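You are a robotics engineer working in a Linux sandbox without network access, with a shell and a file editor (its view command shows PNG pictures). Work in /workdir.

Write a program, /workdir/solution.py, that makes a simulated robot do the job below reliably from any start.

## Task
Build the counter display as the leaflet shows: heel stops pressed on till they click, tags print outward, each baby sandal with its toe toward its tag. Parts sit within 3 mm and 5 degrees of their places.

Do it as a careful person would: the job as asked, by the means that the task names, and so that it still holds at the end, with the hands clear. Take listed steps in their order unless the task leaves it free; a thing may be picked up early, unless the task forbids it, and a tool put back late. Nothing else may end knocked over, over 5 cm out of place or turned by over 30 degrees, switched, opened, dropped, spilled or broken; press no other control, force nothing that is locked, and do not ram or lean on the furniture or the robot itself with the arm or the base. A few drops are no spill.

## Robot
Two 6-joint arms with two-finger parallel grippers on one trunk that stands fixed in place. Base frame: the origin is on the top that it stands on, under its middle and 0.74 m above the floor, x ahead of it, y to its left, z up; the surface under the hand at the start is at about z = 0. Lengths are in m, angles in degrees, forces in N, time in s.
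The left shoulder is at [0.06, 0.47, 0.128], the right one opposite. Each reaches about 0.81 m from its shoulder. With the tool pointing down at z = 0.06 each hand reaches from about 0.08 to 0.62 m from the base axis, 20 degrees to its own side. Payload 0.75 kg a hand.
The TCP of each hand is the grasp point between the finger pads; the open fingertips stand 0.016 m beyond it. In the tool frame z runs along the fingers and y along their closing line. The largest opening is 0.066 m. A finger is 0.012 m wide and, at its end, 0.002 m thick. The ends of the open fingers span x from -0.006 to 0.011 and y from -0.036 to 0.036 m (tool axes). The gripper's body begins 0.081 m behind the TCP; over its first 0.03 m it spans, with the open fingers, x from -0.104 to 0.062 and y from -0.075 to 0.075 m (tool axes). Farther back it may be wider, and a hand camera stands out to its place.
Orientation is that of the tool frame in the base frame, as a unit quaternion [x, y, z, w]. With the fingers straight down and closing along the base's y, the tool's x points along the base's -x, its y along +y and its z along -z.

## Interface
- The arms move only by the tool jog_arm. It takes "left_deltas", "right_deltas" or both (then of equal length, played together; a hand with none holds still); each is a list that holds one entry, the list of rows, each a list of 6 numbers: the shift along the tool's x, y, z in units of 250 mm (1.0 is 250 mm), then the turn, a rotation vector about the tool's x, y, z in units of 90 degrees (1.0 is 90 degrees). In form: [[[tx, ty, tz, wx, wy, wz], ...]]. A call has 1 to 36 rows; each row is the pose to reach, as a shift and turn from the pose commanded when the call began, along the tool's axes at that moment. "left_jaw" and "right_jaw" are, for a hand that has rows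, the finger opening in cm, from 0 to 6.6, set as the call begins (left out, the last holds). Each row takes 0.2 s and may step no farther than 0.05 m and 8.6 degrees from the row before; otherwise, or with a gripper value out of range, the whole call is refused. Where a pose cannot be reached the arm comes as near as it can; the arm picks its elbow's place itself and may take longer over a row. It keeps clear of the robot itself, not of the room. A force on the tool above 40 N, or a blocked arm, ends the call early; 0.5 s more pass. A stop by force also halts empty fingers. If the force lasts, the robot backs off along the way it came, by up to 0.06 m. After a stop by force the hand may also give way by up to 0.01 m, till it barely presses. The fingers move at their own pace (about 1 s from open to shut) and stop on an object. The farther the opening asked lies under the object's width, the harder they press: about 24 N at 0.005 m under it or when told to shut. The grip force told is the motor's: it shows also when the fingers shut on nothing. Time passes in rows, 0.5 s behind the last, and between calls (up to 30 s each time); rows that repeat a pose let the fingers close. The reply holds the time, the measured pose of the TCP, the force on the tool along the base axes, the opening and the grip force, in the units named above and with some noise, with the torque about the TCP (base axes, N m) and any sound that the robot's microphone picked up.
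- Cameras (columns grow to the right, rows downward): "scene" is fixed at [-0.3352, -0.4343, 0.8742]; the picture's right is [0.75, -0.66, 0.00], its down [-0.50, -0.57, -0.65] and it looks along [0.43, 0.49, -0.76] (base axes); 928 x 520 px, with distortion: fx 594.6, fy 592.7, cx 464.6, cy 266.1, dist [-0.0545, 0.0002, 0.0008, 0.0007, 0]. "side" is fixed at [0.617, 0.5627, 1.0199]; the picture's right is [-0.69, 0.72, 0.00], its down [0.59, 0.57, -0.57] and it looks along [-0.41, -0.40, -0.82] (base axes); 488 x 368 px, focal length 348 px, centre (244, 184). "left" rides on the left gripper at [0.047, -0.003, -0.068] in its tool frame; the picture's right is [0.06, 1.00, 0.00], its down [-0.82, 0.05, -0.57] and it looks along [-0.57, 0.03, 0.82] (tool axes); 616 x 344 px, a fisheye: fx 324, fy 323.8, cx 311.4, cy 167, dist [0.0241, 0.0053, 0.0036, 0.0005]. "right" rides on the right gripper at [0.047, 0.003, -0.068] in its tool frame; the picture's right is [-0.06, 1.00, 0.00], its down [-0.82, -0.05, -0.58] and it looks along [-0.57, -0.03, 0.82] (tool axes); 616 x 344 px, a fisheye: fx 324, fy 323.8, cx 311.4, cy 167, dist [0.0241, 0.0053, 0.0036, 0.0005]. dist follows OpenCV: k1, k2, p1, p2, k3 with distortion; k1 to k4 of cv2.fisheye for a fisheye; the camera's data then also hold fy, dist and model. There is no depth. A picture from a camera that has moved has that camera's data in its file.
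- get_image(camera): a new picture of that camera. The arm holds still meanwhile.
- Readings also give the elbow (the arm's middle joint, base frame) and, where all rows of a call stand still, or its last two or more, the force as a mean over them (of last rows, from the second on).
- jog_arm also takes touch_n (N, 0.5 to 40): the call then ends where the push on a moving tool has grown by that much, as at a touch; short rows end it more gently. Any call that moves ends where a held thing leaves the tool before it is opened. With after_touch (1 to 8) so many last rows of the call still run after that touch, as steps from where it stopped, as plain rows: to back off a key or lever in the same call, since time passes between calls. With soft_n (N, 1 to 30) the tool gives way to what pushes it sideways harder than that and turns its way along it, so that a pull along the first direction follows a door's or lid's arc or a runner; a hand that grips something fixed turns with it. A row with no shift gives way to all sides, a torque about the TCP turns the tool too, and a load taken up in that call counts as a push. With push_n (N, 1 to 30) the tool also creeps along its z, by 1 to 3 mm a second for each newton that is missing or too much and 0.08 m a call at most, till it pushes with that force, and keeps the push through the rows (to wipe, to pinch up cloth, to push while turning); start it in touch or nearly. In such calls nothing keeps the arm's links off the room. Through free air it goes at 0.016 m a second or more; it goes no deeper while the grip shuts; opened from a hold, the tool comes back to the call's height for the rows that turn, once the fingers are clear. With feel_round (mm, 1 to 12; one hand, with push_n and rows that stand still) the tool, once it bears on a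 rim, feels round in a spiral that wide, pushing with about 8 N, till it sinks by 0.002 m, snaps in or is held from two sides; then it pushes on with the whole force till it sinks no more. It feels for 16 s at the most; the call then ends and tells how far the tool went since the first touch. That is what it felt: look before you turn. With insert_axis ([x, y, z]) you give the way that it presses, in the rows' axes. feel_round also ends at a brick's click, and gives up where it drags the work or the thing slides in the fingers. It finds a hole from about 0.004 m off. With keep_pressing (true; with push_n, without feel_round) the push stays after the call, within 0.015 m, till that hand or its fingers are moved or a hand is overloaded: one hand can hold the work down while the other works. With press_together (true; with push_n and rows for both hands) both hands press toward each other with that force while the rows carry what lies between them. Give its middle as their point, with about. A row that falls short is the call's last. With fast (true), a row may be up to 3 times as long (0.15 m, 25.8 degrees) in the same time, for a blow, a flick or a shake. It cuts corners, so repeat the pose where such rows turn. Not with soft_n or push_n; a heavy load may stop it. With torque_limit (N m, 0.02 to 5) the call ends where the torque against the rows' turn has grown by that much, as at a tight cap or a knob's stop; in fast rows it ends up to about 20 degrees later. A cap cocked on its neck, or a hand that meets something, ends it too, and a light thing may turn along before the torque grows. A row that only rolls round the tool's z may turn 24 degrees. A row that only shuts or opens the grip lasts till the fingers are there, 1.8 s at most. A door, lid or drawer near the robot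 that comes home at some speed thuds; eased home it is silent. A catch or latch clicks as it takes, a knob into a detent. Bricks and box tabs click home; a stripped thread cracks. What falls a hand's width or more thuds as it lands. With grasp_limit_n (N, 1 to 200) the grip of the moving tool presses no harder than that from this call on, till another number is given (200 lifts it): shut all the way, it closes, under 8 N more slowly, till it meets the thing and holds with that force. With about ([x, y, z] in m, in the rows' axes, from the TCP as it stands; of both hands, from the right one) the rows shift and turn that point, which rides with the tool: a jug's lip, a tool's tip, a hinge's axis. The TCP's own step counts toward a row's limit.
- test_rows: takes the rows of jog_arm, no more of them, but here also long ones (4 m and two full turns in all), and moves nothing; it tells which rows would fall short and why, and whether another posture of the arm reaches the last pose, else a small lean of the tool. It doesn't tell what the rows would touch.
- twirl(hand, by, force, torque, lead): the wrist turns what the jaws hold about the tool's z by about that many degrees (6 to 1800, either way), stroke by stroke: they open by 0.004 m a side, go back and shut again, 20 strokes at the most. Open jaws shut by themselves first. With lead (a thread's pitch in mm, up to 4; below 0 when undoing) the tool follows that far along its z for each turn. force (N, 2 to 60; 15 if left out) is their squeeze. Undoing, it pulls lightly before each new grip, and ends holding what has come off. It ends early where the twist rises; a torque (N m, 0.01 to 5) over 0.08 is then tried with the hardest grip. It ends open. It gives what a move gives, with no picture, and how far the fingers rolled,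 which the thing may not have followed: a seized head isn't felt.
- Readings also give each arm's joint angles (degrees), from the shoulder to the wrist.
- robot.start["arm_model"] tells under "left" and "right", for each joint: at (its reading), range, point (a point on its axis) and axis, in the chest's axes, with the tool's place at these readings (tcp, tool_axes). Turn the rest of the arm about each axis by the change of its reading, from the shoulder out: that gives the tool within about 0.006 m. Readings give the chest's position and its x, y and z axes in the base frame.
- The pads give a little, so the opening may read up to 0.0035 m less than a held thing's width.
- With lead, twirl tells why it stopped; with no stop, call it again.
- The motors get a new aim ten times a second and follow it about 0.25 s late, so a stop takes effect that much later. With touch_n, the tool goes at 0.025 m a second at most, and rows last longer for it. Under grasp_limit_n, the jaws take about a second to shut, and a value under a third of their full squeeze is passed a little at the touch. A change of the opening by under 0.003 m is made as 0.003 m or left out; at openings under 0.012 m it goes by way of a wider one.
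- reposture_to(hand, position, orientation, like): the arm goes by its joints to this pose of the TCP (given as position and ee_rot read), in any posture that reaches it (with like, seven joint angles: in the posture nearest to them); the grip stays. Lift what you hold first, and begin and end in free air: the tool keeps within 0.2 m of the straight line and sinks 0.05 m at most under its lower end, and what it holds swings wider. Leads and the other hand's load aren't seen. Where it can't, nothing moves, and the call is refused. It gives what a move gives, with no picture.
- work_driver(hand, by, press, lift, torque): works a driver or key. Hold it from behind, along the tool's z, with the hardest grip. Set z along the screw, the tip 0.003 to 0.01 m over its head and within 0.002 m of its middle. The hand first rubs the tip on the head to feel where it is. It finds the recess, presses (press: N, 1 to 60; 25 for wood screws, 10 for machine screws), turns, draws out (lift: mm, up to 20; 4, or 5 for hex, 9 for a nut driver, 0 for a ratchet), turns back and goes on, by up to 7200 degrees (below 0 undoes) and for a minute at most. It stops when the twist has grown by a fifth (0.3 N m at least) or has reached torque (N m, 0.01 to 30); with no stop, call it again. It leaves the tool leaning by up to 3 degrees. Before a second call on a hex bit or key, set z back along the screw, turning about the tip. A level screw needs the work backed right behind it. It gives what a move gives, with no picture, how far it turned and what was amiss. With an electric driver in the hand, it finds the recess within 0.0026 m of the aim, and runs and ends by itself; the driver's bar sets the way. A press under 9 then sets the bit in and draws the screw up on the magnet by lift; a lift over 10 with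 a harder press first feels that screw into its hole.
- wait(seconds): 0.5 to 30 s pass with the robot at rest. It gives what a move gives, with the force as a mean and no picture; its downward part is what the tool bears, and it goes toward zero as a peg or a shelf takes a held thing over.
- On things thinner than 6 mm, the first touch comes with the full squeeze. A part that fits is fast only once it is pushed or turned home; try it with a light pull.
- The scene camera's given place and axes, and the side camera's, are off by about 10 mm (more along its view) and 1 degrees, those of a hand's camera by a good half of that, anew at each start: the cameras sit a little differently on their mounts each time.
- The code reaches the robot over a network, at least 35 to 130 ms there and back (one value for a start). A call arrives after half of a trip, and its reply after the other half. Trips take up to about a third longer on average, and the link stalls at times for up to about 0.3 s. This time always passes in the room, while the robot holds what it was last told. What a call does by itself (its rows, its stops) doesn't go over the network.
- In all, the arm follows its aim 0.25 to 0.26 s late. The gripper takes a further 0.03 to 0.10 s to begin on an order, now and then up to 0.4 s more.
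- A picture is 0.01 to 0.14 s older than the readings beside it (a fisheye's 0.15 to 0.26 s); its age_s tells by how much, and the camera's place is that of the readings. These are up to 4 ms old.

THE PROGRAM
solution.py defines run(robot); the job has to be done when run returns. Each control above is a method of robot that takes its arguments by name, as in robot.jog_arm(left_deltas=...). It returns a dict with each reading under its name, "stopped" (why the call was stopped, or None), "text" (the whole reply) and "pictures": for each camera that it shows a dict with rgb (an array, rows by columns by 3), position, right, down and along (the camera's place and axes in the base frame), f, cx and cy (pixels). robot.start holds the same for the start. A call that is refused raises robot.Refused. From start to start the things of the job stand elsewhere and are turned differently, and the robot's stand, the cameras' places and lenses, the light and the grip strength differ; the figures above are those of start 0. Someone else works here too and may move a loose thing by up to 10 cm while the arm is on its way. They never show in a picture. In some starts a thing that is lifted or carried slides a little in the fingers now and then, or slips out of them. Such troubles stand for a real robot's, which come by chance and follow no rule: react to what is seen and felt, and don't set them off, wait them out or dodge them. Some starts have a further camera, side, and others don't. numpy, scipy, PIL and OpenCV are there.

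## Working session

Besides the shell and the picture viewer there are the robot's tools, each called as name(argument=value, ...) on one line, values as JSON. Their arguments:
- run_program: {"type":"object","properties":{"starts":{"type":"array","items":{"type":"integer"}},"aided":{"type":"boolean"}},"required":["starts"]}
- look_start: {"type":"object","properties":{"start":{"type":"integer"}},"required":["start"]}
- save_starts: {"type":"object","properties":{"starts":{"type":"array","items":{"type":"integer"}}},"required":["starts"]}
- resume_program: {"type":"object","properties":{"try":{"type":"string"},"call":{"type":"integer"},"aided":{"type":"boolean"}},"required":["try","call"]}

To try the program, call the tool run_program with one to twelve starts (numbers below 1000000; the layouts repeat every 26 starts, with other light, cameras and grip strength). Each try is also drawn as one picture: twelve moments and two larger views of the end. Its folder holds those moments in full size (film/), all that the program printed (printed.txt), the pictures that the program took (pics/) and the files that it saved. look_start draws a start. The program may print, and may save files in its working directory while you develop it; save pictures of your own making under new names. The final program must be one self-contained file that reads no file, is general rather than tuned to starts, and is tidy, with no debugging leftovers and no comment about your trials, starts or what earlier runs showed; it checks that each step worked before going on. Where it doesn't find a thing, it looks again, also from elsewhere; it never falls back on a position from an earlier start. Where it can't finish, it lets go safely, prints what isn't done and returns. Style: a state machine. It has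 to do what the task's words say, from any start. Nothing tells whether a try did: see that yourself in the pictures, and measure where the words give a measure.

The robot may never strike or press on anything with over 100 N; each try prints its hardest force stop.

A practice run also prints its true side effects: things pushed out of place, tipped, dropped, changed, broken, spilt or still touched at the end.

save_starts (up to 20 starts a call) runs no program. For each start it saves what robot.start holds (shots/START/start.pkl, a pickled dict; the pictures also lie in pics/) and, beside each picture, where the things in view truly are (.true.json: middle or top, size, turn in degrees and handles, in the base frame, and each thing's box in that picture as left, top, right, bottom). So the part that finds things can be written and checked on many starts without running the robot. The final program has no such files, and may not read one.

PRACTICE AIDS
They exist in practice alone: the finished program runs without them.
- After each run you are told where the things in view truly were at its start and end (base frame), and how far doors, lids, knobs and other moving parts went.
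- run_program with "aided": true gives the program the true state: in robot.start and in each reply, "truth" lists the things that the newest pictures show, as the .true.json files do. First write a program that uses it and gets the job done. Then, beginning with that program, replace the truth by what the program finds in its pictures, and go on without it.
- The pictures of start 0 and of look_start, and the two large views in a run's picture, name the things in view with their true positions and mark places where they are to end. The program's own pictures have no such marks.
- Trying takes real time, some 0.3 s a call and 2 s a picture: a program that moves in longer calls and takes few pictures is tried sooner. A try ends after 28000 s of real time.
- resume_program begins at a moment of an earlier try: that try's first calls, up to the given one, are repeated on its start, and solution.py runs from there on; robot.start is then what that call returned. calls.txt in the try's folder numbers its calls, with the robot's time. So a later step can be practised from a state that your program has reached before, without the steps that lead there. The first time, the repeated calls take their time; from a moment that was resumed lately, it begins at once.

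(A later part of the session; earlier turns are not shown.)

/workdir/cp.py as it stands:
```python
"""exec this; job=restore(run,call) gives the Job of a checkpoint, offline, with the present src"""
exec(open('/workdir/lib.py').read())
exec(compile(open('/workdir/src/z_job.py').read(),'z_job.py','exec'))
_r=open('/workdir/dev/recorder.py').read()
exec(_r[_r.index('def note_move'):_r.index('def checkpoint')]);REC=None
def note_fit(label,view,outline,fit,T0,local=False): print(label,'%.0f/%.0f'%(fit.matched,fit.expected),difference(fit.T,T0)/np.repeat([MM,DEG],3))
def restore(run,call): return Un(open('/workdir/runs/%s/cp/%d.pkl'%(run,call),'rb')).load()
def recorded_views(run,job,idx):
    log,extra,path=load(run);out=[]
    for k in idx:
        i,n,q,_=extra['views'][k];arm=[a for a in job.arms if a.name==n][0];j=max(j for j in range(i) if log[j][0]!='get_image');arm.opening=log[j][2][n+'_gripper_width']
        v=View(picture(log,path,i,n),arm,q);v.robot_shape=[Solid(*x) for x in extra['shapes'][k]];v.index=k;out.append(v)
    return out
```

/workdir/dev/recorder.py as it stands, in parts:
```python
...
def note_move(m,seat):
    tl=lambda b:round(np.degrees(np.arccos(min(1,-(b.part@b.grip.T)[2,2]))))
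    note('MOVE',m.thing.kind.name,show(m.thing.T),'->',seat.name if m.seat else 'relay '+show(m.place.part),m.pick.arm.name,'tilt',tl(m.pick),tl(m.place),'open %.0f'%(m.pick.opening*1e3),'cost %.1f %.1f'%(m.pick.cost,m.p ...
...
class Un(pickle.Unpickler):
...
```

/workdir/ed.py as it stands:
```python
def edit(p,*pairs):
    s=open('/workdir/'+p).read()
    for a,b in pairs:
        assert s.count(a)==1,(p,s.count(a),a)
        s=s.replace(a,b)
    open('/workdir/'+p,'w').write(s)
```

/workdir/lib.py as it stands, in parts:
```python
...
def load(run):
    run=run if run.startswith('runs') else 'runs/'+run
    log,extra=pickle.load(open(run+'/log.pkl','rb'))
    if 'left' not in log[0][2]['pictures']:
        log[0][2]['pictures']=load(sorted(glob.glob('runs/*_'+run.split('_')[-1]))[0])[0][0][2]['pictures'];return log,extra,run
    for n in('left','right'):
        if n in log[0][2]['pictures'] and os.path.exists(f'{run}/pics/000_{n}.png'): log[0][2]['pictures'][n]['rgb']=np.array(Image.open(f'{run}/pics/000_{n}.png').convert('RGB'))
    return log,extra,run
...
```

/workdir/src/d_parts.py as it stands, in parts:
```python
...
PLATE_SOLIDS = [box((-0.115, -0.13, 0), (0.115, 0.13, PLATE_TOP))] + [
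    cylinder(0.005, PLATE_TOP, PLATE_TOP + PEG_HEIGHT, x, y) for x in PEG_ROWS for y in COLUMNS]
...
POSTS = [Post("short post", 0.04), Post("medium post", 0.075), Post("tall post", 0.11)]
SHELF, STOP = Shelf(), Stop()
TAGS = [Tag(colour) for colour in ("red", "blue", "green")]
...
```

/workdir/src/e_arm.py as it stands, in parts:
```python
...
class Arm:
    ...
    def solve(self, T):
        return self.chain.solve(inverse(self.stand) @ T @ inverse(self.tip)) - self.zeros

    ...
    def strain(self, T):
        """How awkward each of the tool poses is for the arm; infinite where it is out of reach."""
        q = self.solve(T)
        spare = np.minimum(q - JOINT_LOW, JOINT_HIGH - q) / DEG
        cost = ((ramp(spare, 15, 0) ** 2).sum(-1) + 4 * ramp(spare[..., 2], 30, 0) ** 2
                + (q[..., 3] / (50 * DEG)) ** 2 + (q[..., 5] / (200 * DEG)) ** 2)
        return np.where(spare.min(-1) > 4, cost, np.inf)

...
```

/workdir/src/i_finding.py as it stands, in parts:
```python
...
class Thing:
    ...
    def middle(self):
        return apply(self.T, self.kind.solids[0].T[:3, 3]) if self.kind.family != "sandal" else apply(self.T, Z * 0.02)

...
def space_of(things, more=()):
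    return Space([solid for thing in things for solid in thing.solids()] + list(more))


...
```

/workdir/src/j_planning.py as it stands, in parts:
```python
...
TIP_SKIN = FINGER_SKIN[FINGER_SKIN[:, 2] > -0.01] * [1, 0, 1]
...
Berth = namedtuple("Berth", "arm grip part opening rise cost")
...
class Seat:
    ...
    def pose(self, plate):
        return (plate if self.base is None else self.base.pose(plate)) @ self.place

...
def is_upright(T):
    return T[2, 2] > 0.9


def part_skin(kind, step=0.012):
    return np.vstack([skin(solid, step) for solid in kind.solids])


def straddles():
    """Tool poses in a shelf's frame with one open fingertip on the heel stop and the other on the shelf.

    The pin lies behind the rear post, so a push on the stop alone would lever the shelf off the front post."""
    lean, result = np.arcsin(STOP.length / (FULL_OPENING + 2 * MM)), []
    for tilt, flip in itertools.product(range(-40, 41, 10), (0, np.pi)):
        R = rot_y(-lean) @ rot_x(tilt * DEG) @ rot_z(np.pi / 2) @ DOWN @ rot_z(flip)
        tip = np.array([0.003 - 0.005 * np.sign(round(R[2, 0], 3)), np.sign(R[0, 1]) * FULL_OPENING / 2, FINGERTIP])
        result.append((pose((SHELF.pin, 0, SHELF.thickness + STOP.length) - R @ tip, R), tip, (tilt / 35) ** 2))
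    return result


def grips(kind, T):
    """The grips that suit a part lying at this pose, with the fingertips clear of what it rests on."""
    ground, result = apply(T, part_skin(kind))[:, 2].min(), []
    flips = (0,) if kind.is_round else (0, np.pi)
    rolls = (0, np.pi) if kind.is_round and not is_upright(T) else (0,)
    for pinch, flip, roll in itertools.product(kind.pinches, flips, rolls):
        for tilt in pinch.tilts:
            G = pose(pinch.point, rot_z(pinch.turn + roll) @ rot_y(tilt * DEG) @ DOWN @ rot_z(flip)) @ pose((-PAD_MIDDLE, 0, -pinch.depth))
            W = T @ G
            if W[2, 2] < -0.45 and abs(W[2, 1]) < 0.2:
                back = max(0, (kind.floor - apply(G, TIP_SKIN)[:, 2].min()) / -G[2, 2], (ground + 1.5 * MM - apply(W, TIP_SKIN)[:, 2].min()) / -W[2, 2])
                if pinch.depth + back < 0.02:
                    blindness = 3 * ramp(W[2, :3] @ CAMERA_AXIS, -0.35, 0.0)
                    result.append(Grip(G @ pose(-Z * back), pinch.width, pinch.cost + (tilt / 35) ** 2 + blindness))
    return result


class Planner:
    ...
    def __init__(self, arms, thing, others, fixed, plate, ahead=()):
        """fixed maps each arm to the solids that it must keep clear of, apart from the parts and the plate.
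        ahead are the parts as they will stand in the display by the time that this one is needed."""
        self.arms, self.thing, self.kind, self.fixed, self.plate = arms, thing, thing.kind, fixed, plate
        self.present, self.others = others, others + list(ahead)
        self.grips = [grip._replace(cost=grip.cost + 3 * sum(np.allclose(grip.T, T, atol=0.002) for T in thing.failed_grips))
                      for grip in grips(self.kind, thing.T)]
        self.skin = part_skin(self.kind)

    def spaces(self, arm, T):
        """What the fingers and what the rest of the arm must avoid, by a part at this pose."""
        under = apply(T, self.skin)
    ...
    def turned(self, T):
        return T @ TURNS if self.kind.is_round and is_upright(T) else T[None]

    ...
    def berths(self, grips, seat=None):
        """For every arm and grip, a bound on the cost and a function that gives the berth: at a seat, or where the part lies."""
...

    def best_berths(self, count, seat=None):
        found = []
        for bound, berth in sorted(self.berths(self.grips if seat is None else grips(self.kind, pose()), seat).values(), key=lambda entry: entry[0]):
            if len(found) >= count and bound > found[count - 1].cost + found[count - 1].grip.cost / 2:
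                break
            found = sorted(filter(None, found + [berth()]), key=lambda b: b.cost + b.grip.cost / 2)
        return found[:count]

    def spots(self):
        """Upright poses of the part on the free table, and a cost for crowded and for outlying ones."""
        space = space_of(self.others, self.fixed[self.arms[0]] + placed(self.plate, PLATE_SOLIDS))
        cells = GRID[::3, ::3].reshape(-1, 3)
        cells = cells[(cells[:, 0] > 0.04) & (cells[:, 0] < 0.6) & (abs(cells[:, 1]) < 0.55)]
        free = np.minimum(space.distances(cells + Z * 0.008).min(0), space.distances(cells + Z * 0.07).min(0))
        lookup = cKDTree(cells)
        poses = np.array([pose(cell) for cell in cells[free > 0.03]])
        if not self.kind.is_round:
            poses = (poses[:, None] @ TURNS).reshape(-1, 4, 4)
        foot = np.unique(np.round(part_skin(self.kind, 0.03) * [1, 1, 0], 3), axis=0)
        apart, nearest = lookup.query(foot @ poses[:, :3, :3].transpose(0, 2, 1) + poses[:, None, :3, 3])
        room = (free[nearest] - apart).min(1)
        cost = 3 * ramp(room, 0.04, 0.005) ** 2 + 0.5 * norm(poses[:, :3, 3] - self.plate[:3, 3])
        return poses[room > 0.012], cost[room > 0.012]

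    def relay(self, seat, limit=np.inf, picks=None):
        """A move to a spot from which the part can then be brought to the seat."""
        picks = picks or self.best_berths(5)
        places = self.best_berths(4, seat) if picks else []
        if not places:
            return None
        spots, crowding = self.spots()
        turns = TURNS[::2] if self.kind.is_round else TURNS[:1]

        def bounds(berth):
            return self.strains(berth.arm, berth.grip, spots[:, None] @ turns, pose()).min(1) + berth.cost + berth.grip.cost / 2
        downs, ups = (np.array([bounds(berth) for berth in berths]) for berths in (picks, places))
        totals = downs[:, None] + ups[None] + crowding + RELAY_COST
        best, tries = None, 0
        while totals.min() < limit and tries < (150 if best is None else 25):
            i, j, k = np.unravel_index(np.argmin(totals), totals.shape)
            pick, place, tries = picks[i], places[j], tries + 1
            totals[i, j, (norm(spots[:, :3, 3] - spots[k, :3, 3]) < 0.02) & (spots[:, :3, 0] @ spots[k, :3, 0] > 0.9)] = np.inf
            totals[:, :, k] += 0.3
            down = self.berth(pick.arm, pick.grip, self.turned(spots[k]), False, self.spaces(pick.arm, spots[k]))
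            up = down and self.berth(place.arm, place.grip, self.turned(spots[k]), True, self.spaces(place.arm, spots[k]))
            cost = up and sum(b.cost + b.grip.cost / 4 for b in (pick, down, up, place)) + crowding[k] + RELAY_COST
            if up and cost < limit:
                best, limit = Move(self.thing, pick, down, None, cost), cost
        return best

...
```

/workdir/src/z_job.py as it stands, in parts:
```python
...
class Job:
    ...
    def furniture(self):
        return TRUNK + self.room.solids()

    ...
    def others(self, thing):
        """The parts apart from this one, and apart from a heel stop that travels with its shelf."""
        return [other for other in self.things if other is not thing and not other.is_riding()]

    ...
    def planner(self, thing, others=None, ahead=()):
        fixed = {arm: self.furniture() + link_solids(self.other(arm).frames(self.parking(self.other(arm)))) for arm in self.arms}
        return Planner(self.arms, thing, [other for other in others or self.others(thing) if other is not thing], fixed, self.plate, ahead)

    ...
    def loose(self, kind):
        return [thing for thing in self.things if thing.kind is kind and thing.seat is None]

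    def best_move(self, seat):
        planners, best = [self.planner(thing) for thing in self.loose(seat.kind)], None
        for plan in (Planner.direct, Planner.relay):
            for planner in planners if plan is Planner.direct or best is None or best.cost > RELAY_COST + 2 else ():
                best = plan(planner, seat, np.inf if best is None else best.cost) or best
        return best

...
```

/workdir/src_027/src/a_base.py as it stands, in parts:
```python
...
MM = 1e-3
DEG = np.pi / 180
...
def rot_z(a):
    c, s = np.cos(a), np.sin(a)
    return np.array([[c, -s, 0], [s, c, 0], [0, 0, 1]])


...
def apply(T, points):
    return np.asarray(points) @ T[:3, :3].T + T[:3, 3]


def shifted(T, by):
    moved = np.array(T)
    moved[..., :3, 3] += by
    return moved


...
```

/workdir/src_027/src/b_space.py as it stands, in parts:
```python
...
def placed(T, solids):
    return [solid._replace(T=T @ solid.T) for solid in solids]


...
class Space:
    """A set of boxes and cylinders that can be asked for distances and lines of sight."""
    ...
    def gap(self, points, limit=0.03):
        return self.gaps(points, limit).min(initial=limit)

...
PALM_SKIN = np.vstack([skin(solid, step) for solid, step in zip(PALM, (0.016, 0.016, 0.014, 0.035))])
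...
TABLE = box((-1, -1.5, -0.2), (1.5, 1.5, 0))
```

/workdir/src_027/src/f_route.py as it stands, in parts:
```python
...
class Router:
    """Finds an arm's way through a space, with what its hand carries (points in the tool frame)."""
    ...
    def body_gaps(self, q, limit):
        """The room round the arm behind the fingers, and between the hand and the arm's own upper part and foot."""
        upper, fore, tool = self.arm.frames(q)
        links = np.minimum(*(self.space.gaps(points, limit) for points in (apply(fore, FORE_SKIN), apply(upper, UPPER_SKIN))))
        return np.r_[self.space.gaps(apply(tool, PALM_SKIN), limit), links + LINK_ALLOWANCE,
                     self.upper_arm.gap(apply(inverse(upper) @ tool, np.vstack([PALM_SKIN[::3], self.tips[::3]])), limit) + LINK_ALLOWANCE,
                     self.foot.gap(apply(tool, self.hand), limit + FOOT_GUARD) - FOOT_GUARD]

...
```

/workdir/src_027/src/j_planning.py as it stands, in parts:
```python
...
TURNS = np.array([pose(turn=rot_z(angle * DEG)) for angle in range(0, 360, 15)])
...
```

```bash
cd /workdir && python3 - <<'EOF'
from ed import edit
edit('src/j_planning.py',
('''def part_skin(kind''','''def is_overturned(T):
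    return T[2, 2] < -0.9


def part_skin(kind'''),
('''    ground, result = apply(T, part_skin(kind))[:, 2].min(), []
''','''    if is_overturned(T):
        return [grip._replace(T=kind.overturn @ grip.T) for grip in grips(kind, kind.rests[1])]
    ground, result = apply(T, part_skin(kind))[:, 2].min(), []
'''),
('''        self.skin = part_skin(self.kind)
''','''        self.skin = part_skin(self.kind)
        self.rest = self.kind.rests[1] @ self.kind.overturn if is_overturned(thing.T) else pose()
        self.turns = TURNS[::2] if self.kind.is_round and is_upright(self.rest) else TURNS[:1]
'''),
("if self.kind.is_round and is_upright(T) else T[None]","if self.kind.is_round and (is_upright(T) or is_overturned(T)) else T[None]"),
('''"""Upright poses of the part on the free table, and a cost for crowded and for outlying ones."""''','''"""Poses of the part on the free table, and a cost for crowded and for outlying ones."""'''),
('''        if not self.kind.is_round:
            poses = (poses[:, None] @ TURNS).reshape(-1, 4, 4)
        foot = np.unique(np.round(part_skin(self.kind, 0.03) * [1, 1, 0], 3), axis=0)
''','''        if len(self.turns) == 1:
            poses = (poses[:, None] @ TURNS).reshape(-1, 4, 4)
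        foot = np.unique(np.round(apply(self.rest, part_skin(self.kind, 0.03)) * [1, 1, 0], 3), axis=0)
'''),
("        return poses[room > 0.012], cost[room > 0.012]","        return poses[room > 0.012] @ self.rest, cost[room > 0.012]"),
('''        """A move to a spot from which the part can then be brought to the seat."""
        picks = picks or self.best_berths(5)
        places = self.best_berths(4, seat) if picks else []
''','''        """A move to a spot from which the part can then be brought to the seat; one that stands on its head is laid down."""
        picks = picks or self.best_berths(5)
        places = self.best_berths(4, seat) if picks and is_upright(self.rest) else picks
'''),
('''        turns = TURNS[::2] if self.kind.is_round else TURNS[:1]

''','''
'''),
("spots[:, None] @ turns, pose())","spots[:, None] @ self.turns, self.rest)"),
("(spots[:, :3, 0] @ spots[k, :3, 0] > 0.9)","(spots[:, :3, 1] @ spots[k, :3, 1] > 0.9)"))
EOF
sed -n 30,75p dev/recorder.py; cat build.py
```

```text
KINDS={k.name:k for k in POSTS+[SHELF,STOP]+TAGS+SANDALS}
class Pk(pickle.Pickler):
    def persistent_id(s,o):
        if isinstance(o,Kind): return o.name
        if o is REC: return 'REC'
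        if isinstance(o,type) and o.__name__ in globals() and globals()[o.__name__] is o and o.__module__==Job.__module__: return 'class '+o.__name__
class Un(pickle.Unpickler):
    def persistent_load(s,k): return REC if k=='REC' else globals()[k[6:]] if k.startswith('class ') else KINDS[k]
def checkpoint(job):
    os.makedirs('cp',exist_ok=True);keep=job.views;job.views=[]
    try: Pk(open('cp/%d.pkl'%(len(REC.log)-1+REC.base),'wb')).dump(job)
    finally: job.views=keep
    REC.extra.update(plate=job.plate,faults={a.name:a.fault for a in job.arms},leaflet=job.room.leaflet,things=[(t.kind.name,t.T) for t in job.things])
    REC.save()
    if STOP_AFTER is not None and sum(s.is_done() for s in job.seats)>=STOP_AFTER: raise KeyboardInterrupt
_bf=best_fit
def best_fit(view,outline,starts,prior,widest,occluders=None,roughness=0.0):
    fit=_bf(view,outline,starts,prior,widest,occluders,roughness);f=__import__('sys')._getframe(1);L=f.f_locals;job=L['self'];who=L.get('thing') or L.get('seat') or job.seat
    REC.extra['calls'].append(dict(label=f.f_code.co_name,kind=who.kind.name if who else 'shelf',view=view.index,tool=view.tool,T=view.T,opening=view.opening,starts=starts,prior=prior,widest=widest,occ=occluders and [tuple(s) for s in occluders.solids],fit=tuple(fit),hold=job.hold,grip=job.move and job.move.pick.grip.T,outline=getattr(outline,'__name__',''),call=len(REC.log)-1));return fit
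_init=Job.__init__
def _restore(job,robot):
    if RESUME is None: return _init(job,robot)
    old=Un(open('/workdir/runs/%s/cp/%d.pkl'%RESUME,'rb')).load();REC.base=RESUME[1]
    job.__dict__.update(old.__dict__);job.__dict__.setdefault('searches',0)
    for t in job.seats: t.__dict__.setdefault('seen_off',{})
    for t in job.things: t.__dict__.setdefault('placings',0);t.__dict__.setdefault('studies',0)
Job.__init__=_restore
_run=run
def run(robot):
    global REC
    REC=Recorder(robot)
    try: _run(REC)
    except KeyboardInterrupt: pass
    except Exception: traceback.print_exc(file=__import__('sys').stdout);note(traceback.format_exc())
    note('END cpu %.0f'%_time.process_time());REC.save()
"""build.py dev [K=V | file.py ...] | final"""
import glob,sys,re,base64,zlib
mode=sys.argv[1] if len(sys.argv)>1 else 'dev'
s=''.join(open(f).read() for f in sorted(glob.glob('/workdir/src/[a-z]_*.py')))
if mode=='final': s=''.join(l for l in s.splitlines(True) if not l.rstrip().endswith('# dev'))
else: s+='\n\n'+open('/workdir/dev/recorder.py').read()+'\n'+'\n'.join(open(a).read() if a.endswith('.py') else a for a in sys.argv[2:])
open('/workdir/solution.py','w').write(s.rstrip('\n')+'\n')
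compile(s,'solution.py','exec');print(len(s.splitlines()),'lines')
```

```bash
cd /workdir && python3 - <<'EOF'
from ed import edit
edit('dev/recorder.py',
("    for t in job.seats: t.__dict__.setdefault('seen_off',{})\n","    for t in job.seats: t.__dict__.setdefault('seen_off',{});t.__dict__.setdefault('doubts',0)\n    for t in job.things:\n        if np.ndim(t.evidence)==0: t.evidence=np.array([t.evidence if t.kind.has_front else np.inf,np.inf])\n"))
edit('cp.py',("def restore(run,call): return Un(open('/workdir/runs/%s/cp/%d.pkl'%(run,call),'rb')).load()","""def restore(run,call):
    job=Un(open('/workdir/runs/%s/cp/%d.pkl'%(run,call),'rb')).load()
    for t in job.seats: t.__dict__.setdefault('doubts',0)
    for t in job.things:
        if np.ndim(t.evidence)==0: t.evidence=np.array([t.evidence if t.kind.has_front else np.inf,np.inf])
    return job"""))
EOF
cat > t57.py <<'EOF'
exec(open('cp.py').read())
import time
job=restore('027_start116',622)
for kind,seat in((STOP,job.steps[2][2]),(TAGS[0],job.steps[3][0])):
    th=job.loose(kind)[0];th.T=th.T@kind.overturn
    for k in range(4):
        t=time.time();job.seat=seat;m=job.best_move(seat)
        if m is None: print('none');break
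        note_move(m,seat);print('%.1f s'%(time.time()-t));th.T=m.place.part
        if m.seat: break
EOF
python3 t57.py; python3 build.py dev "RESUME=('027_start116',606)" STOP_AFTER=12
```

```text
none
MOVE red tag (383.9 -592.5 34.6 | -180.00 -0.04 -69.75) -> relay (88.0 -207.0 4.5 | 90.00 90.00 0.00) right tilt 50 40 open 58 cost 2.6 1.0
0.8 s
none
2539 lines/workdir/t57.py:9: UserWarning: Gimbal lock detected. Setting third angle to zero since it is not possible to uniquely determine all angles.
  note_move(m,seat);print('%.1f s'%(time.time()-t));th.T=m.place.part
```

```bash
cd /workdir && cat > t58.py <<'EOF'
exec(open('cp.py').read())
import time,warnings;warnings.simplefilter('ignore')
np.set_printoptions(precision=2,suppress=True,linewidth=200)
job=restore('027_start116',622)
def tl(g): return '%.0f/%.0f'%(np.degrees(np.arccos(abs(g.T[2,2]))),g.cost*10)
th=job.loose(STOP)[0];th.T=th.T@STOP.overturn
p=job.planner(th);print('stop grips',[tl(g) for g in p.grips],'berths',[(b.arm.name,tl(b.grip),round(b.cost,1)) for b in p.best_berths(5)])
th=job.loose(TAGS[0])[0]
for yaw in range(0,360,45):
  for r in (np.eye(4),TAGS[0].overturn):
    th.T=pose((.2,-.3,0),rot_z(yaw*DEG))@TAGS[0].rests[1]@r
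    p=job.planner(th);m=job.best_move(job.steps[3][0])
    print(yaw,'grips',[tl(g) for g in p.grips],'berths',[(b.arm.name,tl(b.grip),round(b.cost,1)) for b in p.best_berths(5)],m and round(m.cost,1))
EOF
python3 t58.py
```

```text
stop grips ['50/20', '40/13', '30/7', '30/67', '40/65', '50/58'] berths [('right', '30/7', np.float64(2.7)), ('right', '40/13', np.float64(2.9)), ('right', '50/20', np.float64(4.4)), ('right', '40/65', np.float64(3.3))]
0 grips ['60/29', '50/20', '60/29', '50/28', '40/35'] berths [] None
0 grips ['60/29', '50/20', '60/29', '50/28', '40/35'] berths [] None
45 grips ['60/29', '50/20', '60/29', '50/28', '40/35'] berths [] None
45 grips ['60/29', '50/20', '60/29', '50/28', '40/35'] berths [] None
90 grips ['60/29', '50/20', '60/29', '50/28', '40/35'] berths [] None
90 grips ['60/29', '50/20', '60/29', '50/28', '40/35'] berths [] None
135 grips ['60/29', '50/20', '60/29', '50/28', '40/35'] berths [('right', '50/20', np.float64(8.3))] 15.1
135 grips ['60/29', '50/20', '60/29', '50/28', '40/35'] berths [] None
180 grips ['60/29', '50/20', '60/29', '50/28', '40/35'] berths [] None
180 grips ['60/29', '50/20', '60/29', '50/28', '40/35'] berths [] None
225 grips ['60/29', '50/20', '60/29', '50/28', '40/35'] berths [] None
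225 grips ['60/29', '50/20', '60/29', '50/28', '40/35'] berths [] None
270 grips ['60/29', '50/20', '60/29', '50/28', '40/35'] berths [] None
270 grips ['60/29', '50/20', '60/29', '50/28', '40/35'] berths [] None
315 grips ['60/29', '50/20', '60/29', '50/28', '40/35'] berths [] None
315 grips ['60/29', '50/20', '60/29', '50/28', '40/35'] berths [('right', '50/20', np.float64(8.3))] 15.1
```

```bash
cd /workdir && cat src/b_space.py | sed -n 60,132p; cat src/f_route.py | sed -n 1,50p; cat > t58.py <<'EOF'
exec(open('cp.py').read())
import time,warnings;warnings.simplefilter('ignore')
np.set_printoptions(precision=1,suppress=True,linewidth=200)
job=restore('027_start116',622);arm=job.arms[1]
r=Router(arm,Space([TABLE]),.05)
def room(W):
    best=-1
    for yaw in range(0,360,30):
        T=pose((.3,-.35,0),rot_z(yaw*DEG))@W
        if arm.strain(T)<np.inf: return r.body_gaps(arm.solve(T),.05).min()/MM
for kind in (STOP,TAGS[0],POSTS[0],POSTS[2]):
    print(kind.name)
    for g in grips(kind,kind.rests[1]):
        print('  tilt %.0f cost %.1f lying room %s  standing room %s'%(np.degrees(np.arccos(abs(g.T[2,2]))),g.cost,room(kind.rests[1]@g.T),room(g.T)),g.T[:3,3]/MM)
EOF
python3 t58.py
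```

```text
        """The least distance of the points from each solid, told only up to the limit."""
        middle, gaps = points.mean(0), np.full(len(self.solids), limit)
        near = self.distances(middle[None])[:, 0] < norm(points - middle).max() + limit
        gaps[near] = self.distances(points, near).min(1, initial=limit)
        return gaps

    def gap(self, points, limit=0.03):
        return self.gaps(points, limit).min(initial=limit)

    def depth(self, eye, rays, slack=0.0):
        """How far each ray runs from the eye before it meets a solid, grown by the slack."""
        start = ((eye - self.centre)[:, None] @ self.axes) @ self.SLABS.T
        way = (rays[None] @ self.axes) @ self.SLABS.T
        way[abs(way) < 1e-9] = 1e-9
        corners = np.where(self.round, self.half[:, 0], 1e3)
        width = np.c_[self.half, corners, corners][:, None] + slack
        a, b = (-width - start) / way, (width - start) / way
        enter, leave = np.minimum(a, b).max(-1), np.maximum(a, b).min(-1)
        return np.where((enter < leave) & (enter > 0), enter, 9.0).min(0, initial=9.0)

    def hides(self, eye, points):
        return self.depth(eye, unit(points - eye), MM) < norm(points - eye) - 6 * MM


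FULL_OPENING = 0.066
FINGERTIP = 0.016
# Sections through a finger: z, then the least and greatest x and y, with y counted from the gripping face.
FINGER_SECTIONS = np.array([[-81, -32, 28, 5, 42], [-68, -32, 28, 5, 34], [-40, -23, 23, 4, 31],
                            [-25, -17, 17, 3, 20], [0, -8, 11.5, 0, 9], [16, -6, 9, 0, 2.5]]) * MM
PALM = [box((-0.04, -0.075, -0.112), (0.04, 0.075, -0.081)), box((-0.104, -0.035, -0.125), (-0.04, 0.035, -0.081)),
        box((0.04, -0.018, -0.112), (0.062, 0.018, -0.066)), box((-0.035, -0.035, -0.215), (0.035, 0.035, -0.112))]


def finger_skin():
    points = []
    for z in np.r_[np.arange(16, -24, -4), np.arange(-24, -81, -8)] * MM:
        x0, x1, y0, y1 = (np.interp(z, FINGER_SECTIONS[:, 0], column) for column in FINGER_SECTIONS.T[1:])
        points += [(x, y, z) for x in np.linspace(x0, x1, 4) for y in (y0, y1)]
        points += [(x, (y0 + y1) / 2, z) for x in (x0, x1)]
    return np.array(points)


FINGER_SKIN = finger_skin()
PALM_SKIN = np.vstack([skin(solid, step) for solid, step in zip(PALM, (0.016, 0.016, 0.014, 0.035))])


def fingers_skin(opening):
    one = FINGER_SKIN + Y * opening / 2
    return np.vstack([one, one * [1, -1, 1]])


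def link_solids(frames):
    """The upper arm, the forearm and the hand."""
    upper, fore, tool = frames
    return (placed(upper, [box((-0.03, -0.035, -0.03), (0.08, 0.035, 0.335))])
            + placed(fore, [box((-0.035, -0.045, -0.03), (0.035, 0.045, FOREARM + 0.03))])
            + placed(tool, PALM + [box((-0.03, -0.07, -0.081), (0.03, 0.07, FINGERTIP))]))


def trunk_solids():
    solids = [cylinder(0.051, 0, 0.09), rod(np.array([0, 0, 0.07]), np.array([-0.165, 0, 0.565]), 0.03),
              box((-0.19, -0.07, 0.55), (-0.03, 0.07, 0.75))]
    for y in (0.47, -0.47):
        solids += [placed(pose((0.06, y, 0), rot_z(turn * DEG)), [box((-0.104, -0.043, 0), (0.104, 0.043, 0.02))])[0] for turn in range(0, 180, 45)]
        solids += [cylinder(0.075, 0, 0.085, 0.06, y), cylinder(0.05, 0, 0.16, 0.06, y),
                   box((-0.14, y - 0.1, 0), (0, y + 0.1, 0.06))]
    return solids


TRUNK = trunk_solids()
TABLE = box((-1, -1.5, -0.2), (1.5, 1.5, 0))


# ---------------------------------------------------------------- routes through free air

UPPER_ARM_SOLID = box((-0.03, -0.035, -0.03), (0.08, 0.035, 0.335))
UPPER_SKIN = skin(box((-0.03, -0.035, 0.18), (0.08, 0.035, 0.335)), 0.055)
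FORE_SKIN = skin(box((-0.035, -0.045, -0.03), (0.035, 0.045, FOREARM + 0.03)), 0.046)
LEVERS = np.array([0.8, 0.8, 0.55, 0.3, 0.33, 0.14])
ROUTE_MARGIN = 0.022
LINK_ALLOWANCE = 0.006  # the links' boxes are this much larger than the links
FOOT_GUARD = 0.055  # the robot refuses to bring a hand nearer than this to the core of its own foot


def perch(arm, bearing, radius, z, tilt=0.0):
    """A tool pose in the arm's own plane; the bearing counts from straight ahead toward the middle."""
    turn = rot_z(arm.chain.side * bearing)
    return pose(arm.chain.shoulder * [1, 1, 0] + turn @ X * radius + Z * z, turn @ rot_y(tilt) @ DOWN)


class Router:
    """Finds an arm's way through a space, with what its hand carries (points in the tool frame)."""

    def __init__(self, arm, space, opening, load=()):
        self.arm, self.space, self.margin = arm, space, ROUTE_MARGIN
        self.hand = np.vstack([PALM_SKIN, fingers_skin(opening)])
        self.tips = np.vstack([fingers_skin(opening), np.reshape(load, (-1, 3))])
        self.upper_arm, self.foot = Space([UPPER_ARM_SOLID]), Space([cylinder(0.06, 0, 0.05, *arm.chain.shoulder[:2])])

    def body_gaps(self, q, limit):
        """The room round the arm behind the fingers, and between the hand and the arm's own upper part and foot."""
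        upper, fore, tool = self.arm.frames(q)
        links = np.minimum(*(self.space.gaps(points, limit) for points in (apply(fore, FORE_SKIN), apply(upper, UPPER_SKIN))))
        return np.r_[self.space.gaps(apply(tool, PALM_SKIN), limit), links + LINK_ALLOWANCE,
                     self.upper_arm.gap(apply(inverse(upper) @ tool, np.vstack([PALM_SKIN[::3], self.tips[::3]])), limit) + LINK_ALLOWANCE,
                     self.foot.gap(apply(tool, self.hand), limit + FOOT_GUARD) - FOOT_GUARD]

    def gaps(self, q, limit=0.06):
        return np.r_[self.space.gaps(apply(self.arm.tool(q), self.tips), limit), self.body_gaps(q, limit)]

    def gap(self, q):
        return self.gaps(q).min()

    def is_free(self, a, b, margins_a=1.0, margins_b=1.0):
        """Whether the straight way in the joints keeps the margin, which may taper toward what is near its ends."""
        length, gone = abs(b - a) @ LEVERS + 1e-9, 0.0
        while gone < length:
            margins = np.minimum(self.margin, np.minimum(margins_a + 0.1 * gone, margins_b + 0.1 * (length - gone)))
            spare = (self.gaps(a + (b - a) * gone / length) - margins).min()
            if spare < 0:
                return False
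            gone += max(0.008, 1.3 * spare)
        return True
heel stop
  tilt 50 cost 2.0 lying room 12.813126233260016  standing room 14.06593095258258 [-7.6  0.  22.7]
  tilt 40 cost 1.3 lying room -11.221956286065703  standing room 30.778147134438917 [-6.4  0.  24.5]
  tilt 30 cost 0.7 lying room -34.87048857087502  standing room 50.0 [-4.7  0.  26.1]
  tilt 30 cost 6.7 lying room -3.3993454005753487  standing room 7.861833249780757 [-7.3  0.  20.6]
  tilt 40 cost 6.5 lying room 13.608229508990348  standing room -4.05294248001193 [-8.7  0.  19.5]
  tilt 50 cost 5.8 lying room 30.412203479442983  standing room -9.721957286065438 [-9.7  0.  17.9]
red tag
  tilt 60 cost 2.9 lying room 36.504464167090525  standing room 3.7714770043584465 [-13.9   0.   36.9]
  tilt 50 cost 2.0 lying room 12.813125233260141  standing room 16.243226994582837 [-13.1   0.   40.3]
  tilt 60 cost 2.9 lying room 46.014083110324066  standing room -17.58736793574528 [-15.4  -0.   32. ]
  tilt 50 cost 2.8 lying room 30.2479010223696  standing room -9.582433197352476 [-15.   -0.   35.4]
  tilt 40 cost 3.5 lying room 13.60822850899046  standing room -4.238934189508325 [-14.2  -0.   39. ]
short post
  tilt 60 cost 2.9 lying room 37.171582192433796  standing room 9.670859794714353 [-6.   0.  30.4]
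  tilt 45 cost 1.7 lying room 1.4600112441566782  standing room 27.454079387754813 [-4.7  0.  32.3]
  tilt 30 cost 0.7 lying room -34.20337154553172  standing room 50.0 [-2.4  0.  33.1]
  tilt 30 cost 3.7 lying room -2.7322283752318763  standing room 12.072890856773467 [-5.   0.  27.6]
  tilt 45 cost 3.1 lying room 22.673214679753155  standing room -4.101876792350696 [-6.8  0.  27.3]
  tilt 60 cost 2.9 lying room 46.68120113566717  standing room -24.10968445234385 [-7.5  0.  25.5]
  tilt 60 cost 3.9 lying room 37.171582192433775  standing room 17.670859794714346 [-6.   0.  38.4]
  tilt 45 cost 2.7 lying room 1.4600112441568447  standing room 30.984918663025724 [-4.7  0.  40.3]
  tilt 30 cost 1.7 lying room -34.20337154553169  standing room 50.0 [-2.4  0.  41.1]
  tilt 30 cost 4.7 lying room -2.7322283752319043  standing room 15.007778657143373 [-5.   0.  35.6]
  tilt 45 cost 4.1 lying room 22.673214679753222  standing room -4.101630015685434 [-6.8  0.  35.3]
  tilt 60 cost 3.9 lying room 46.68120113566717  standing room -16.10968445234398 [-7.5  0.  33.5]
tall post
  tilt 60 cost 2.9 lying room 37.171582192433775  standing room 32.184247221659405 [-6.   0.  86.4]
  tilt 45 cost 1.7 lying room 1.460011244156706  standing room 50.0 [-4.7  0.  88.3]
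  tilt 30 cost 0.7 lying room -34.2033715455317  standing room 50.0 [-2.4  0.  89.1]
  tilt 30 cost 3.7 lying room -2.732228375231932  standing room 35.85515078423023 [-5.   0.  83.6]
  tilt 45 cost 3.1 lying room 22.673214679753084  standing room 14.07917713461728 [-6.8  0.  83.3]
  tilt 60 cost 2.9 lying room 46.68120113566723  standing room -3.313235541159518 [-7.5  0.  81.5]
  tilt 60 cost 3.9 lying room 37.171582192433796  standing room 40.33638895016034 [ -6.    0.  108.4]
  tilt 45 cost 2.7 lying room 1.4600112441567197  standing room 50.0 [ -4.7   0.  110.3]
  tilt 30 cost 1.7 lying room -34.2033715455317  standing room 50.0 [ -2.4   0.  111.1]
  tilt 30 cost 4.7 lying room -2.7322283752320016  standing room 45.009147305640184 [ -5.    0.  105.6]
  tilt 45 cost 4.1 lying room 22.67321467975314  standing room 26.83766819889422 [ -6.8   0.  105.3]
  tilt 60 cost 3.9 lying room 46.6812011356672  standing room 2.6775129866096132 [ -7.5   0.  103.5]
```

```bash
cd /workdir && python3 - <<'EOF'
from ed import edit
edit('src/j_planning.py',
('''        for tilt in pinch.tilts:
''','''        for tilt in list(pinch.tilts) + [-80, -55, 80] * (not is_upright(T)):
'''),
('''    return result


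class Planner:''','''    return result


def clears_table(grip, rest):
    """Whether the hand stays over the table with the part in this rest."""
    T = rest @ grip.T
    return apply(T, PALM_SKIN)[:, 2].min() > 0.005 and apply(T, TIP_SKIN)[:, 2].min() > -2 * MM


class Planner:'''),
('''        self.rest = self.kind.rests[1] @ self.kind.overturn if is_overturned(thing.T) else pose()
        self.turns = TURNS[::2] if self.kind.is_round and is_upright(self.rest) else TURNS[:1]
''',''),
('''    def best_berths(self, count, seat=None):
        found = []
        for bound, berth in sorted(self.berths(self.grips if seat is None else grips(self.kind, pose()), seat).values(), key=lambda entry: entry[0]):
''','''    def best_berths(self, count, seat=None, rest=pose()):
        """The best berths, at a seat or where the part lies, with grips that also suit this rest on the table."""
        found, suitable = [], [grip for grip in (self.grips if seat is None else grips(self.kind, pose())) if clears_table(grip, rest)]
        for bound, berth in sorted(self.berths(suitable, seat).values(), key=lambda entry: entry[0]):
'''),
('''    def spots(self):
        """Poses of the part on the free table, and a cost for crowded and for outlying ones."""''','''    def spots(self, rest):
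        """Poses of the part in this rest on the free table, and a cost for crowded and for outlying ones."""'''),
("        if len(self.turns) == 1:\n","        if not (self.kind.is_round and is_upright(rest)):\n"),
("apply(self.rest, part_skin(self.kind, 0.03))","apply(rest, part_skin(self.kind, 0.03))"),
("poses[room > 0.012] @ self.rest","poses[room > 0.012] @ rest"),
('''        """A move to a spot from which the part can then be brought to the seat; one that stands on its head is laid down."""
        picks = picks or self.best_berths(5)
        places = self.best_berths(4, seat) if picks and is_upright(self.rest) else picks
        if not places:
            return None
        spots, crowding = self.spots()

''','''        """A move to a spot from which the part can then be brought to the seat."""
        picks = picks or self.best_berths(5)
        return self.by_way_of(pose(), picks, self.best_berths(4, seat), limit) if picks else None

    def lay(self, seat, limit=np.inf):
        """A move that lays a fallen part where it can then be stood up."""
        T = self.thing.T
        if is_upright(T) or limit < np.inf:
            return None
        rest = self.kind.rests[1] @ self.kind.overturn if is_overturned(T) else shifted(T, -self.thing.middle())
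        rest = shifted(rest, -Z * apply(rest, self.skin)[:, 2].min())
        ups = [Berth(arm, grip, rest, 0, 0, 0) for grip in grips(self.kind, rest) for arm in self.arms
               if clears_table(grip, rest) and clears_table(grip, pose())]
        return self.by_way_of(rest, self.best_berths(5, rest=rest), ups, limit)

    def by_way_of(self, rest, picks, places, limit):
        """The best move from one of the picks to a rest from which one of the places' grips can take the part."""
        if not picks or not places:
            return None
        spots, crowding = self.spots(rest)
        turns = TURNS[::2] if self.kind.is_round and is_upright(rest) else TURNS[:1]

'''),
("spots[:, None] @ self.turns, self.rest)","spots[:, None] @ turns, rest)"))
edit('src/z_job.py',
('''        for plan in (Planner.direct, Planner.relay):''','''        for plan in (Planner.direct, Planner.relay, Planner.lay):'''))
EOF
cat > t59.py <<'EOF'
exec(open('cp.py').read())
import time,warnings;warnings.simplefilter('ignore')
np.set_printoptions(precision=2,suppress=True,linewidth=200)
rng=np.random.default_rng(int(sys.argv[1]))
for kind,cp,si in((STOP,520,(2,2)),(TAGS[1],520,(3,1)),(POSTS[2],191,(0,5)),(POSTS[0],107,(0,1))):
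  out=[];t=time.time()
  for n in range(int(sys.argv[2])):
    job=restore('027_start116',cp);seat=job.steps[si[0]][si[1]];job.seat=seat
    th=job.loose(kind)[0]
    for o in job.loose(kind)[1:]: job.things.remove(o)
    sp=space_of(job.others(th),job.furniture()+placed(job.plate,PLATE_SOLIDS))
    rests=[kind.rests[1]]+([kind.rests[1]@kind.overturn,kind.overturn] if kind.overturn is not None else [])+([kind.rests[1]@pose(turn=rot_z(np.pi))] if kind.has_front else [])
    while True:
        r=rng.integers(len(rests));th.T=pose((rng.uniform(.08,.45),rng.uniform(-.45,.35),0),rot_z(rng.uniform(0,6.3)))@rests[r]
        if sp.gap(apply(th.T,part_skin(kind)))>.015: break
    s='';p0=th.middle()
    for k in range(5):
        m=job.best_move(seat)
        if m is None: s+='X';break
        th.T=m.place.part;s+='S' if m.seat else 'u' if is_upright(th.T) else 'l'
        if m.seat: break
    out.append('%s%s'%('o' if is_overturned(rests[r]) else '',s)+('(%.0f,%.0f)'%tuple(p0[:2]*100) if 'X' in s else ''))
  print(kind.name,' '.join(out),'%.0f s'%(time.time()-t))
EOF
python3 t59.py 0 14
```

```text
heel stop S olS olS olS X(33,7) S X(32,10) olS S S olS olS S lS 12 sTraceback (most recent call last):
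  File "/workdir/t59.py", line 9, in <module>
    th=job.loose(kind)[0]
       ~~~~~~~~~~~~~~~^^^
IndexError: list index out of range
```

```bash
cd /workdir && sed -i 's/(TAGS\[1\],520,(3,1))/(TAGS[0],520,(3,0))/; s/for kind,cp,si in((STOP,520,(2,2)),/for kind,cp,si in(/; s/(POSTS\[0\],107,(0,1))/(POSTS[0],107,(0,1))/' t59.py && python3 t59.py 0 20
```

```text
red tag oluS uS oluS uS uS X(32,10) oluS uS uS oX(19,9) luS uS oluS uS uS uS uS oluS oluS uS 25 s
tall post S S S S S S S S S S S S S S S S S S S S 5 s
short post S lS S S lS lS S S S lS S S lS S S X(11,8) S lS S S 8 s
```

```bash
cd /workdir && python3 build.py dev "RESUME=('027_start116',606)" STOP_AFTER=12
```

```text
2559 lines
```

resume_program(try="027_start116", call=606)

```text
start 116: the program ran to its end; ended at 1327 s after 210 calls; force stops 0; side effects: none; picture: runs/028_start116/film.png
truly, at the start (base frame, m): short post middle [0.49, 0.302, 0.024], turned -12.0 degrees; short post middle [0.475, -0.045, 0.024], turned -101.0 degrees; display shelf middle [0.334, 0.101, 0.009], turned -94.0 degrees; article tag middle [0.391, -0.593, 0.017], turned -160.0 degrees; baby sandal middle [0.205, -0.618, 0.028], turned 86.0 degrees; medium post middle [0.426, 0.342, 0.042], turned 9.0 degrees; medium post middle [0.29, 0.285, 0.042], turned 134.0 degrees; display shelf middle [0.223, 0.191, 0.009], turned -90.0 degrees; article tag middle [0.22, -0.401, 0.017], turned 44.0 degrees; baby sandal middle [0.315, -0.356, 0.024], turned 1.0 degrees; tall post middle [0.409, 0.217, 0.059], turned -112.0 degrees; tall post middle [0.416, 0.265, 0.059], turned -112.0 degrees; display shelf middle [0.152, 0.309, 0.009], turned 99.0 degrees; article tag middle [0.414, -0.529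, 0.017], turned 43.0 degrees; baby sandal middle [0.2, -0.337, 0.027], turned -92.0 degrees; heel stop middle [0.417, -0.329, 0.011], turned -108.0 degrees
truly, at the end (base frame, m): short post middle [0.275, -0.015, 0.048], turned -139.0 degrees; short post middle [0.375, -0.015, 0.048], turned -84.0 degrees; display shelf middle [0.325, -0.016, 0.073], turned -90.0 degrees; article tag middle [0.391, -0.593, 0.017], turned -160.0 degrees; baby sandal middle [0.205, -0.618, 0.028], turned 86.0 degrees; medium post middle [0.275, -0.1, 0.066], turned 160.0 degrees; medium post middle [0.375, -0.1, 0.066], turned -19.0 degrees; display shelf middle [0.325, -0.1, 0.108], turned -90.0 degrees; article tag middle [0.22, -0.401, 0.017], turned 44.0 degrees; baby sandal middle [0.315, -0.356, 0.024], turned 1.0 degrees; tall post middle [0.275, -0.185, 0.083], turned 105.0 degrees; tall post middle [0.375, -0.185, 0.083], turned 94.0 degrees; display shelf middle [0.325, -0.186, 0.143], turned -89.0 degrees; article tag middle [0.414, -0.529, 0.017], turned 43.0 degrees; baby sandal middle [0.2, -0.337, 0.027], turned -92.0 degrees; heel stop middle [0.4, -0.1, 0.119], turned -102.0 degrees
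The shelf in the right column sits badly and is placed again.
solution.py:2251: UserWarning: Gimbal lock detected. Setting third angle to zero since it is not possible to uniquely determine all angles.
  note_move(self.move, self.seat)  # dev
Trouble: the heel stop is not where it was.
solution.py:2318: UserWarning: Gimbal lock detected. Setting third angle to zero since it is not possible to uniquely determine all angles.
  note_move(self.move, self.seat)  # dev
```

```bash
cd /workdir && ls runs | tail -3 && grep -v "miss \|down\|sink\|still" runs/028_start116/notes.txt | cut -c1-190
```

```text
027_start118
027_start141
028_start116
622 t947   plate v3 68/69 [ 0.1  0.1  0.2  0.  -0.1  0.1]
622 t947 gone heel stop (393.5 -184.9 141.9 | 0.0 -0.0 -0.1)
622 t947   seat v3 68/69 [ 0.1  0.1  0.1  0.  -0.   0.1]
622 t947   verify shelf v3 78/94 [ 0.2 -0.1 -1.9 -0.6  0.1  0.2]
622 t947   seat v3 68/69 [ 0.1  0.1  0.1  0.  -0.   0.1]
622 t947   verify shelf v3 78/86 [ 0.2 -0.1 -0.  -0.3  0.1  0.1]
622 t947   seat v3 68/69 [ 0.1  0.1  0.1  0.  -0.   0.1]
622 t947   verify shelf v3 54/54 [ 4.8  3.2  4.5 -0.3  3.7  0.3]
622 t947 at seat heel stop in the right column None
622 t947 found [('blue tag', '(213.4 -400.5 0.9 | 0.0 -0.0 134.2)'), ('heel stop', '(451.6 -181.5 1.1 | 0.0 -0.0 0.2)')]
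622 t947 MOVE shelf (323.4 -181.5 138.5 | -0.3 3.7 0.2) -> shelf in the right column right tilt 4 0 open 66 cost 0.1 0.1
626 t958   confirm v5 51/52 [-0.2  0.1  0.2 -1.1  0.1  0. ]
631 t964   grip 0.0571 31.8 [-0.7 -0.  -1.8]
635 t968   hold - 38 v6 42/46 [-1.2  0.1 -0.3  0.   0.2  0.3]
635 t968 MOVE shelf (323.4 -181.8 174.0 | -1.8 4.3 0.2) -> shelf in the right column right tilt 4 0 open 66 cost 0.1 0.1
638 t971   hold + 38 v7 42/46 [-0.8  0.  -0.2  0.1  0.1  0.2]
638 t971   seat v7 0/0 [0. 0. 0. 0. 0. 0.]
646 t980   set [ 1.2  1.   0.6  0.2 -0.2 -0.3] [2.8, 4.3, 6.4] 31.9
650 t984   seat v8 3/3 [ 0.7 -0.   0.3 -0.  -0.   0. ]
650 t984   verify shelf v8 68/69 [-0.   0.4  0.9 -0.2  0.2 -0.4]
650 t984 STUDY heel stop [inf 0.2] 67
653 t993   confirm v9 19/29 [-0.2  0.9 -0.   0.   0.   0. ]
653 t993 STUDY heel stop [inf 1.8] 56
656 t999   confirm v10 30/30 [-0.6 -0.5 -0.3  0.  -0.  -0. ]
656 t999 MOVE heel stop (450.8 -181.2 22.8 | 180.0 0.0 -179.8) -> relay (430.5 150.5 10.0 | -120.0 -90.0 0.0) right tilt 40 50 open 34 cost 2.7 1.2
660 t1011   confirm v11 29/31 [ 0.8 -0.9  2.4  1.2 -1.4 -0. ]
660 t1011 TROUBLE the heel stop is not where it was
669 t1027   plate v13 53/53 [ 0.7 -1.   0.2 -0.  -0.1 -0.3]
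669 t1027 gone blue tag (213.4 -400.5 0.9 | 0.0 -0.0 134.2)
669 t1027   seat v13 53/53 [ 0.6 -0.9  0.1  0.  -0.  -0.2]
669 t1027   verify shelf v13 29/32 [-2.1 -0.1 -0.2  0.2  0.1  0.1]
669 t1027   seat v13 53/53 [ 0.6 -0.9  0.1  0.  -0.  -0.2]
669 t1027   verify shelf v13 27/33 [-1.1  0.8  0.4 -0.1 -0.7  1.5]
669 t1027   seat v13 53/53 [ 0.6 -0.9  0.1  0.  -0.  -0.2]
669 t1027   verify shelf v13 51/59 [-0.5  0.6  1.2  0.6  0.5  0.8]
669 t1027 at seat heel stop in the right column None
669 t1027 found [('heel stop', '(451.6 -181.6 23.3 | 180.0 0.0 180.0)')]
685 t1056   plate v17 68/68 [ 0.2 -0.1  0.1 -0.  -0.1  0. ]
685 t1056   seat v17 68/68 [ 0.2 -0.1  0.1 -0.  -0.   0. ]
685 t1056   verify shelf v17 79/94 [ 0.1 -0.1 -1.5 -0.7  0.2  0.3]
685 t1056   seat v17 68/68 [ 0.2 -0.1  0.1 -0.  -0.   0. ]
685 t1056   verify shelf v17 82/86 [ 0.2  0.1 -0.8 -0.2 -0.1  0. ]
685 t1056   seat v15 51/51 [ 0.2 -0.2  0.6  0.   0.   0.1]
685 t1056   verify shelf v15 86/91 [-0.3  0.5 -0.2 -0.  -0.1 -0.3]
685 t1056 found []
685 t1056 found []
685 t1056 found []
685 t1056 found []
685 t1056 found []
710 t1114   plate v17 68/68 [ 0.2 -0.1  0.1 -0.  -0.1  0. ]
710 t1114   seat v17 68/68 [ 0.2 -0.1  0.1 -0.  -0.   0. ]
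710 t1114   verify shelf v17 79/94 [ 0.1 -0.1 -1.5 -0.7  0.2  0.3]
710 t1114   seat v17 68/68 [ 0.2 -0.1  0.1 -0.  -0.   0. ]
710 t1114   verify shelf v17 82/86 [ 0.2  0.1 -0.8 -0.2 -0.1  0. ]
710 t1114   seat v15 51/51 [ 0.2 -0.2  0.6  0.   0.   0.1]
710 t1114   verify shelf v15 86/91 [-0.3  0.5 -0.2 -0.  -0.1 -0.3]
710 t1114 found []
710 t1114 found []
710 t1114 found []
710 t1114 found []
710 t1114 found []
736 t1174   plate v17 68/68 [ 0.2 -0.1  0.1 -0.  -0.1  0. ]
736 t1174   seat v17 68/68 [ 0.2 -0.1  0.1 -0.  -0.   0. ]
736 t1174   verify shelf v17 79/94 [ 0.1 -0.1 -1.5 -0.7  0.2  0.3]
736 t1174   seat v17 68/68 [ 0.2 -0.1  0.1 -0.  -0.   0. ]
736 t1174   verify shelf v17 82/86 [ 0.2  0.1 -0.8 -0.2 -0.1  0. ]
736 t1174   seat v15 51/51 [ 0.2 -0.2  0.6  0.   0.   0.1]
736 t1174   verify shelf v15 86/91 [-0.3  0.5 -0.2 -0.  -0.1 -0.3]
736 t1174 found []
736 t1174 found []
736 t1174 found []
736 t1174 found []
736 t1174 found []
736 t1174 STUDY heel stop [inf 0.3] 67
740 t1208   confirm v35 23/30 [-0.2 -0.1  0.2  0.  -0.  -0. ]
740 t1208 MOVE heel stop (451.4 -181.7 23.4 | 180.0 0.0 180.0) -> relay (430.5 150.5 10.0 | -120.0 -90.0 0.0) right tilt 40 50 open 34 cost 2.7 1.2
744 t1222   confirm v36 28/30 [ 0.4 -0.5  2.5  1.8 -2.1 -0.1]
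749 t1228   grip 0.0187 32.2 [-0.2 -0.2 -1.8]
752 t1231   hold + 4 v37 14/15 [-0.7  0.2 -0.4 -0.   0.8  0. ]
752 t1231 MOVE heel stop (449.4 -183.9 65.4 | -178.6 1.9 -75.1) -> relay (430.5 150.5 10.0 | -120.0 -90.0 0.0) right tilt 41 51 open 34 cost 2.7 1.2
756 t1242   hold + 14 v38 14/15 [-0.1 -0.  -0.1  0.1  0.6  0.1]
766 t1254   confirm v39 17/20 [ 1.2  1.9  1.3  0.  -0.  -1.4]
766 t1254 MOVE heel stop (431.7 152.4 11.3 | 0.7 -90.0 -122.1) -> heel stop in the right column left tilt 35 55 open 34 cost 0.8 1.5
770 t1266   confirm v40 29/30 [ 1.1  1.2  0.9 -0.2  0.1  0.3]
775 t1272   grip 0.0185 31.8 [ 0.3 -0.2 -1.5]
778 t1274   hold + 13 v41 22/27 [-0.4  0.   0.2 -0.  -1.4  0. ]
778 t1274 MOVE heel stop (430.6 155.3 49.4 | -35.9 -88.5 -85.5) -> heel stop in the right column left tilt 35 53 open 34 cost 0.8 1.5
784 t1286   hold + 22 v42 22/27 [-0.2  0.   0.4 -0.  -0.   0. ]
784 t1286   seat v42 38/42 [ 0.   0.2  1.5 -0.1 -0.1 -0. ]
795 t1297   hold + 22 v43 22/27 [ 0.2  0.  -0.3 -0.  -0.  -0. ]
795 t1297   set [0.1 0.3 1.  0.8 0.1 0.1] [-2.3, 3.1, 2.4] 3.6
800 t1302   seat v44 5/5 [-0.  -1.4  1.5 -0.  -0.  -0.1]
800 t1302   verify heel stop v44 18/19 [-0.5  0.4  1.9 -0.2 -0.4 -0. ]
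800 t1302 PRESS right (38.6 3.0 34.5 | -161.1 0.0 -90.0) 1.1118540902270093
804 t1312   seat v45 44/57 [-0.8  0.1  0.3  0.   0.   0. ]
810 t1320   press [ 0.4  0.2  1.6 -0.3 -0.   0.7] [-2.0, -4.2, 13.3] [0.0, -0.48, 0.03] 0.0661
811 t1321   press [ 0.2 -0.4  1.5 -0.4  0.1  0.6] [-2.7, -2.9, 17.9] [0.05, -0.63, 0.02] 0.0661
812 t1322   press [-0.3 -0.7  1.3 -0.4  0.6  0.6] [-3.0, -3.4, 22.1] [-0.03, -0.78, 0.07] 0.0661
813 t1324   ! jog_arm None heard: snap
813 t1324   press [-1.1 -0.9  1.  -0.4  0.9  0.7] [-3.5, -3.6, 26.4] [0.02, -0.89, 0.1] 0.0661
816 t1327   seat v46 50/56 [-0.5 -0.6  0.8  0.  -0.   0.7]
816 t1327   verify heel stop v46 29/30 [ 0.5  0.4 -0.9  0.1 -0.4  0. ]
816 t1327   seat v46 3/3 [-0.2  0.1  0.1 -0.   0.  -0. ]
816 t1327   verify shelf v46 53/56 [-0.7 -0.5  0.3  0.1  0.2  0.7]
816 t1327 END cpu 113
```

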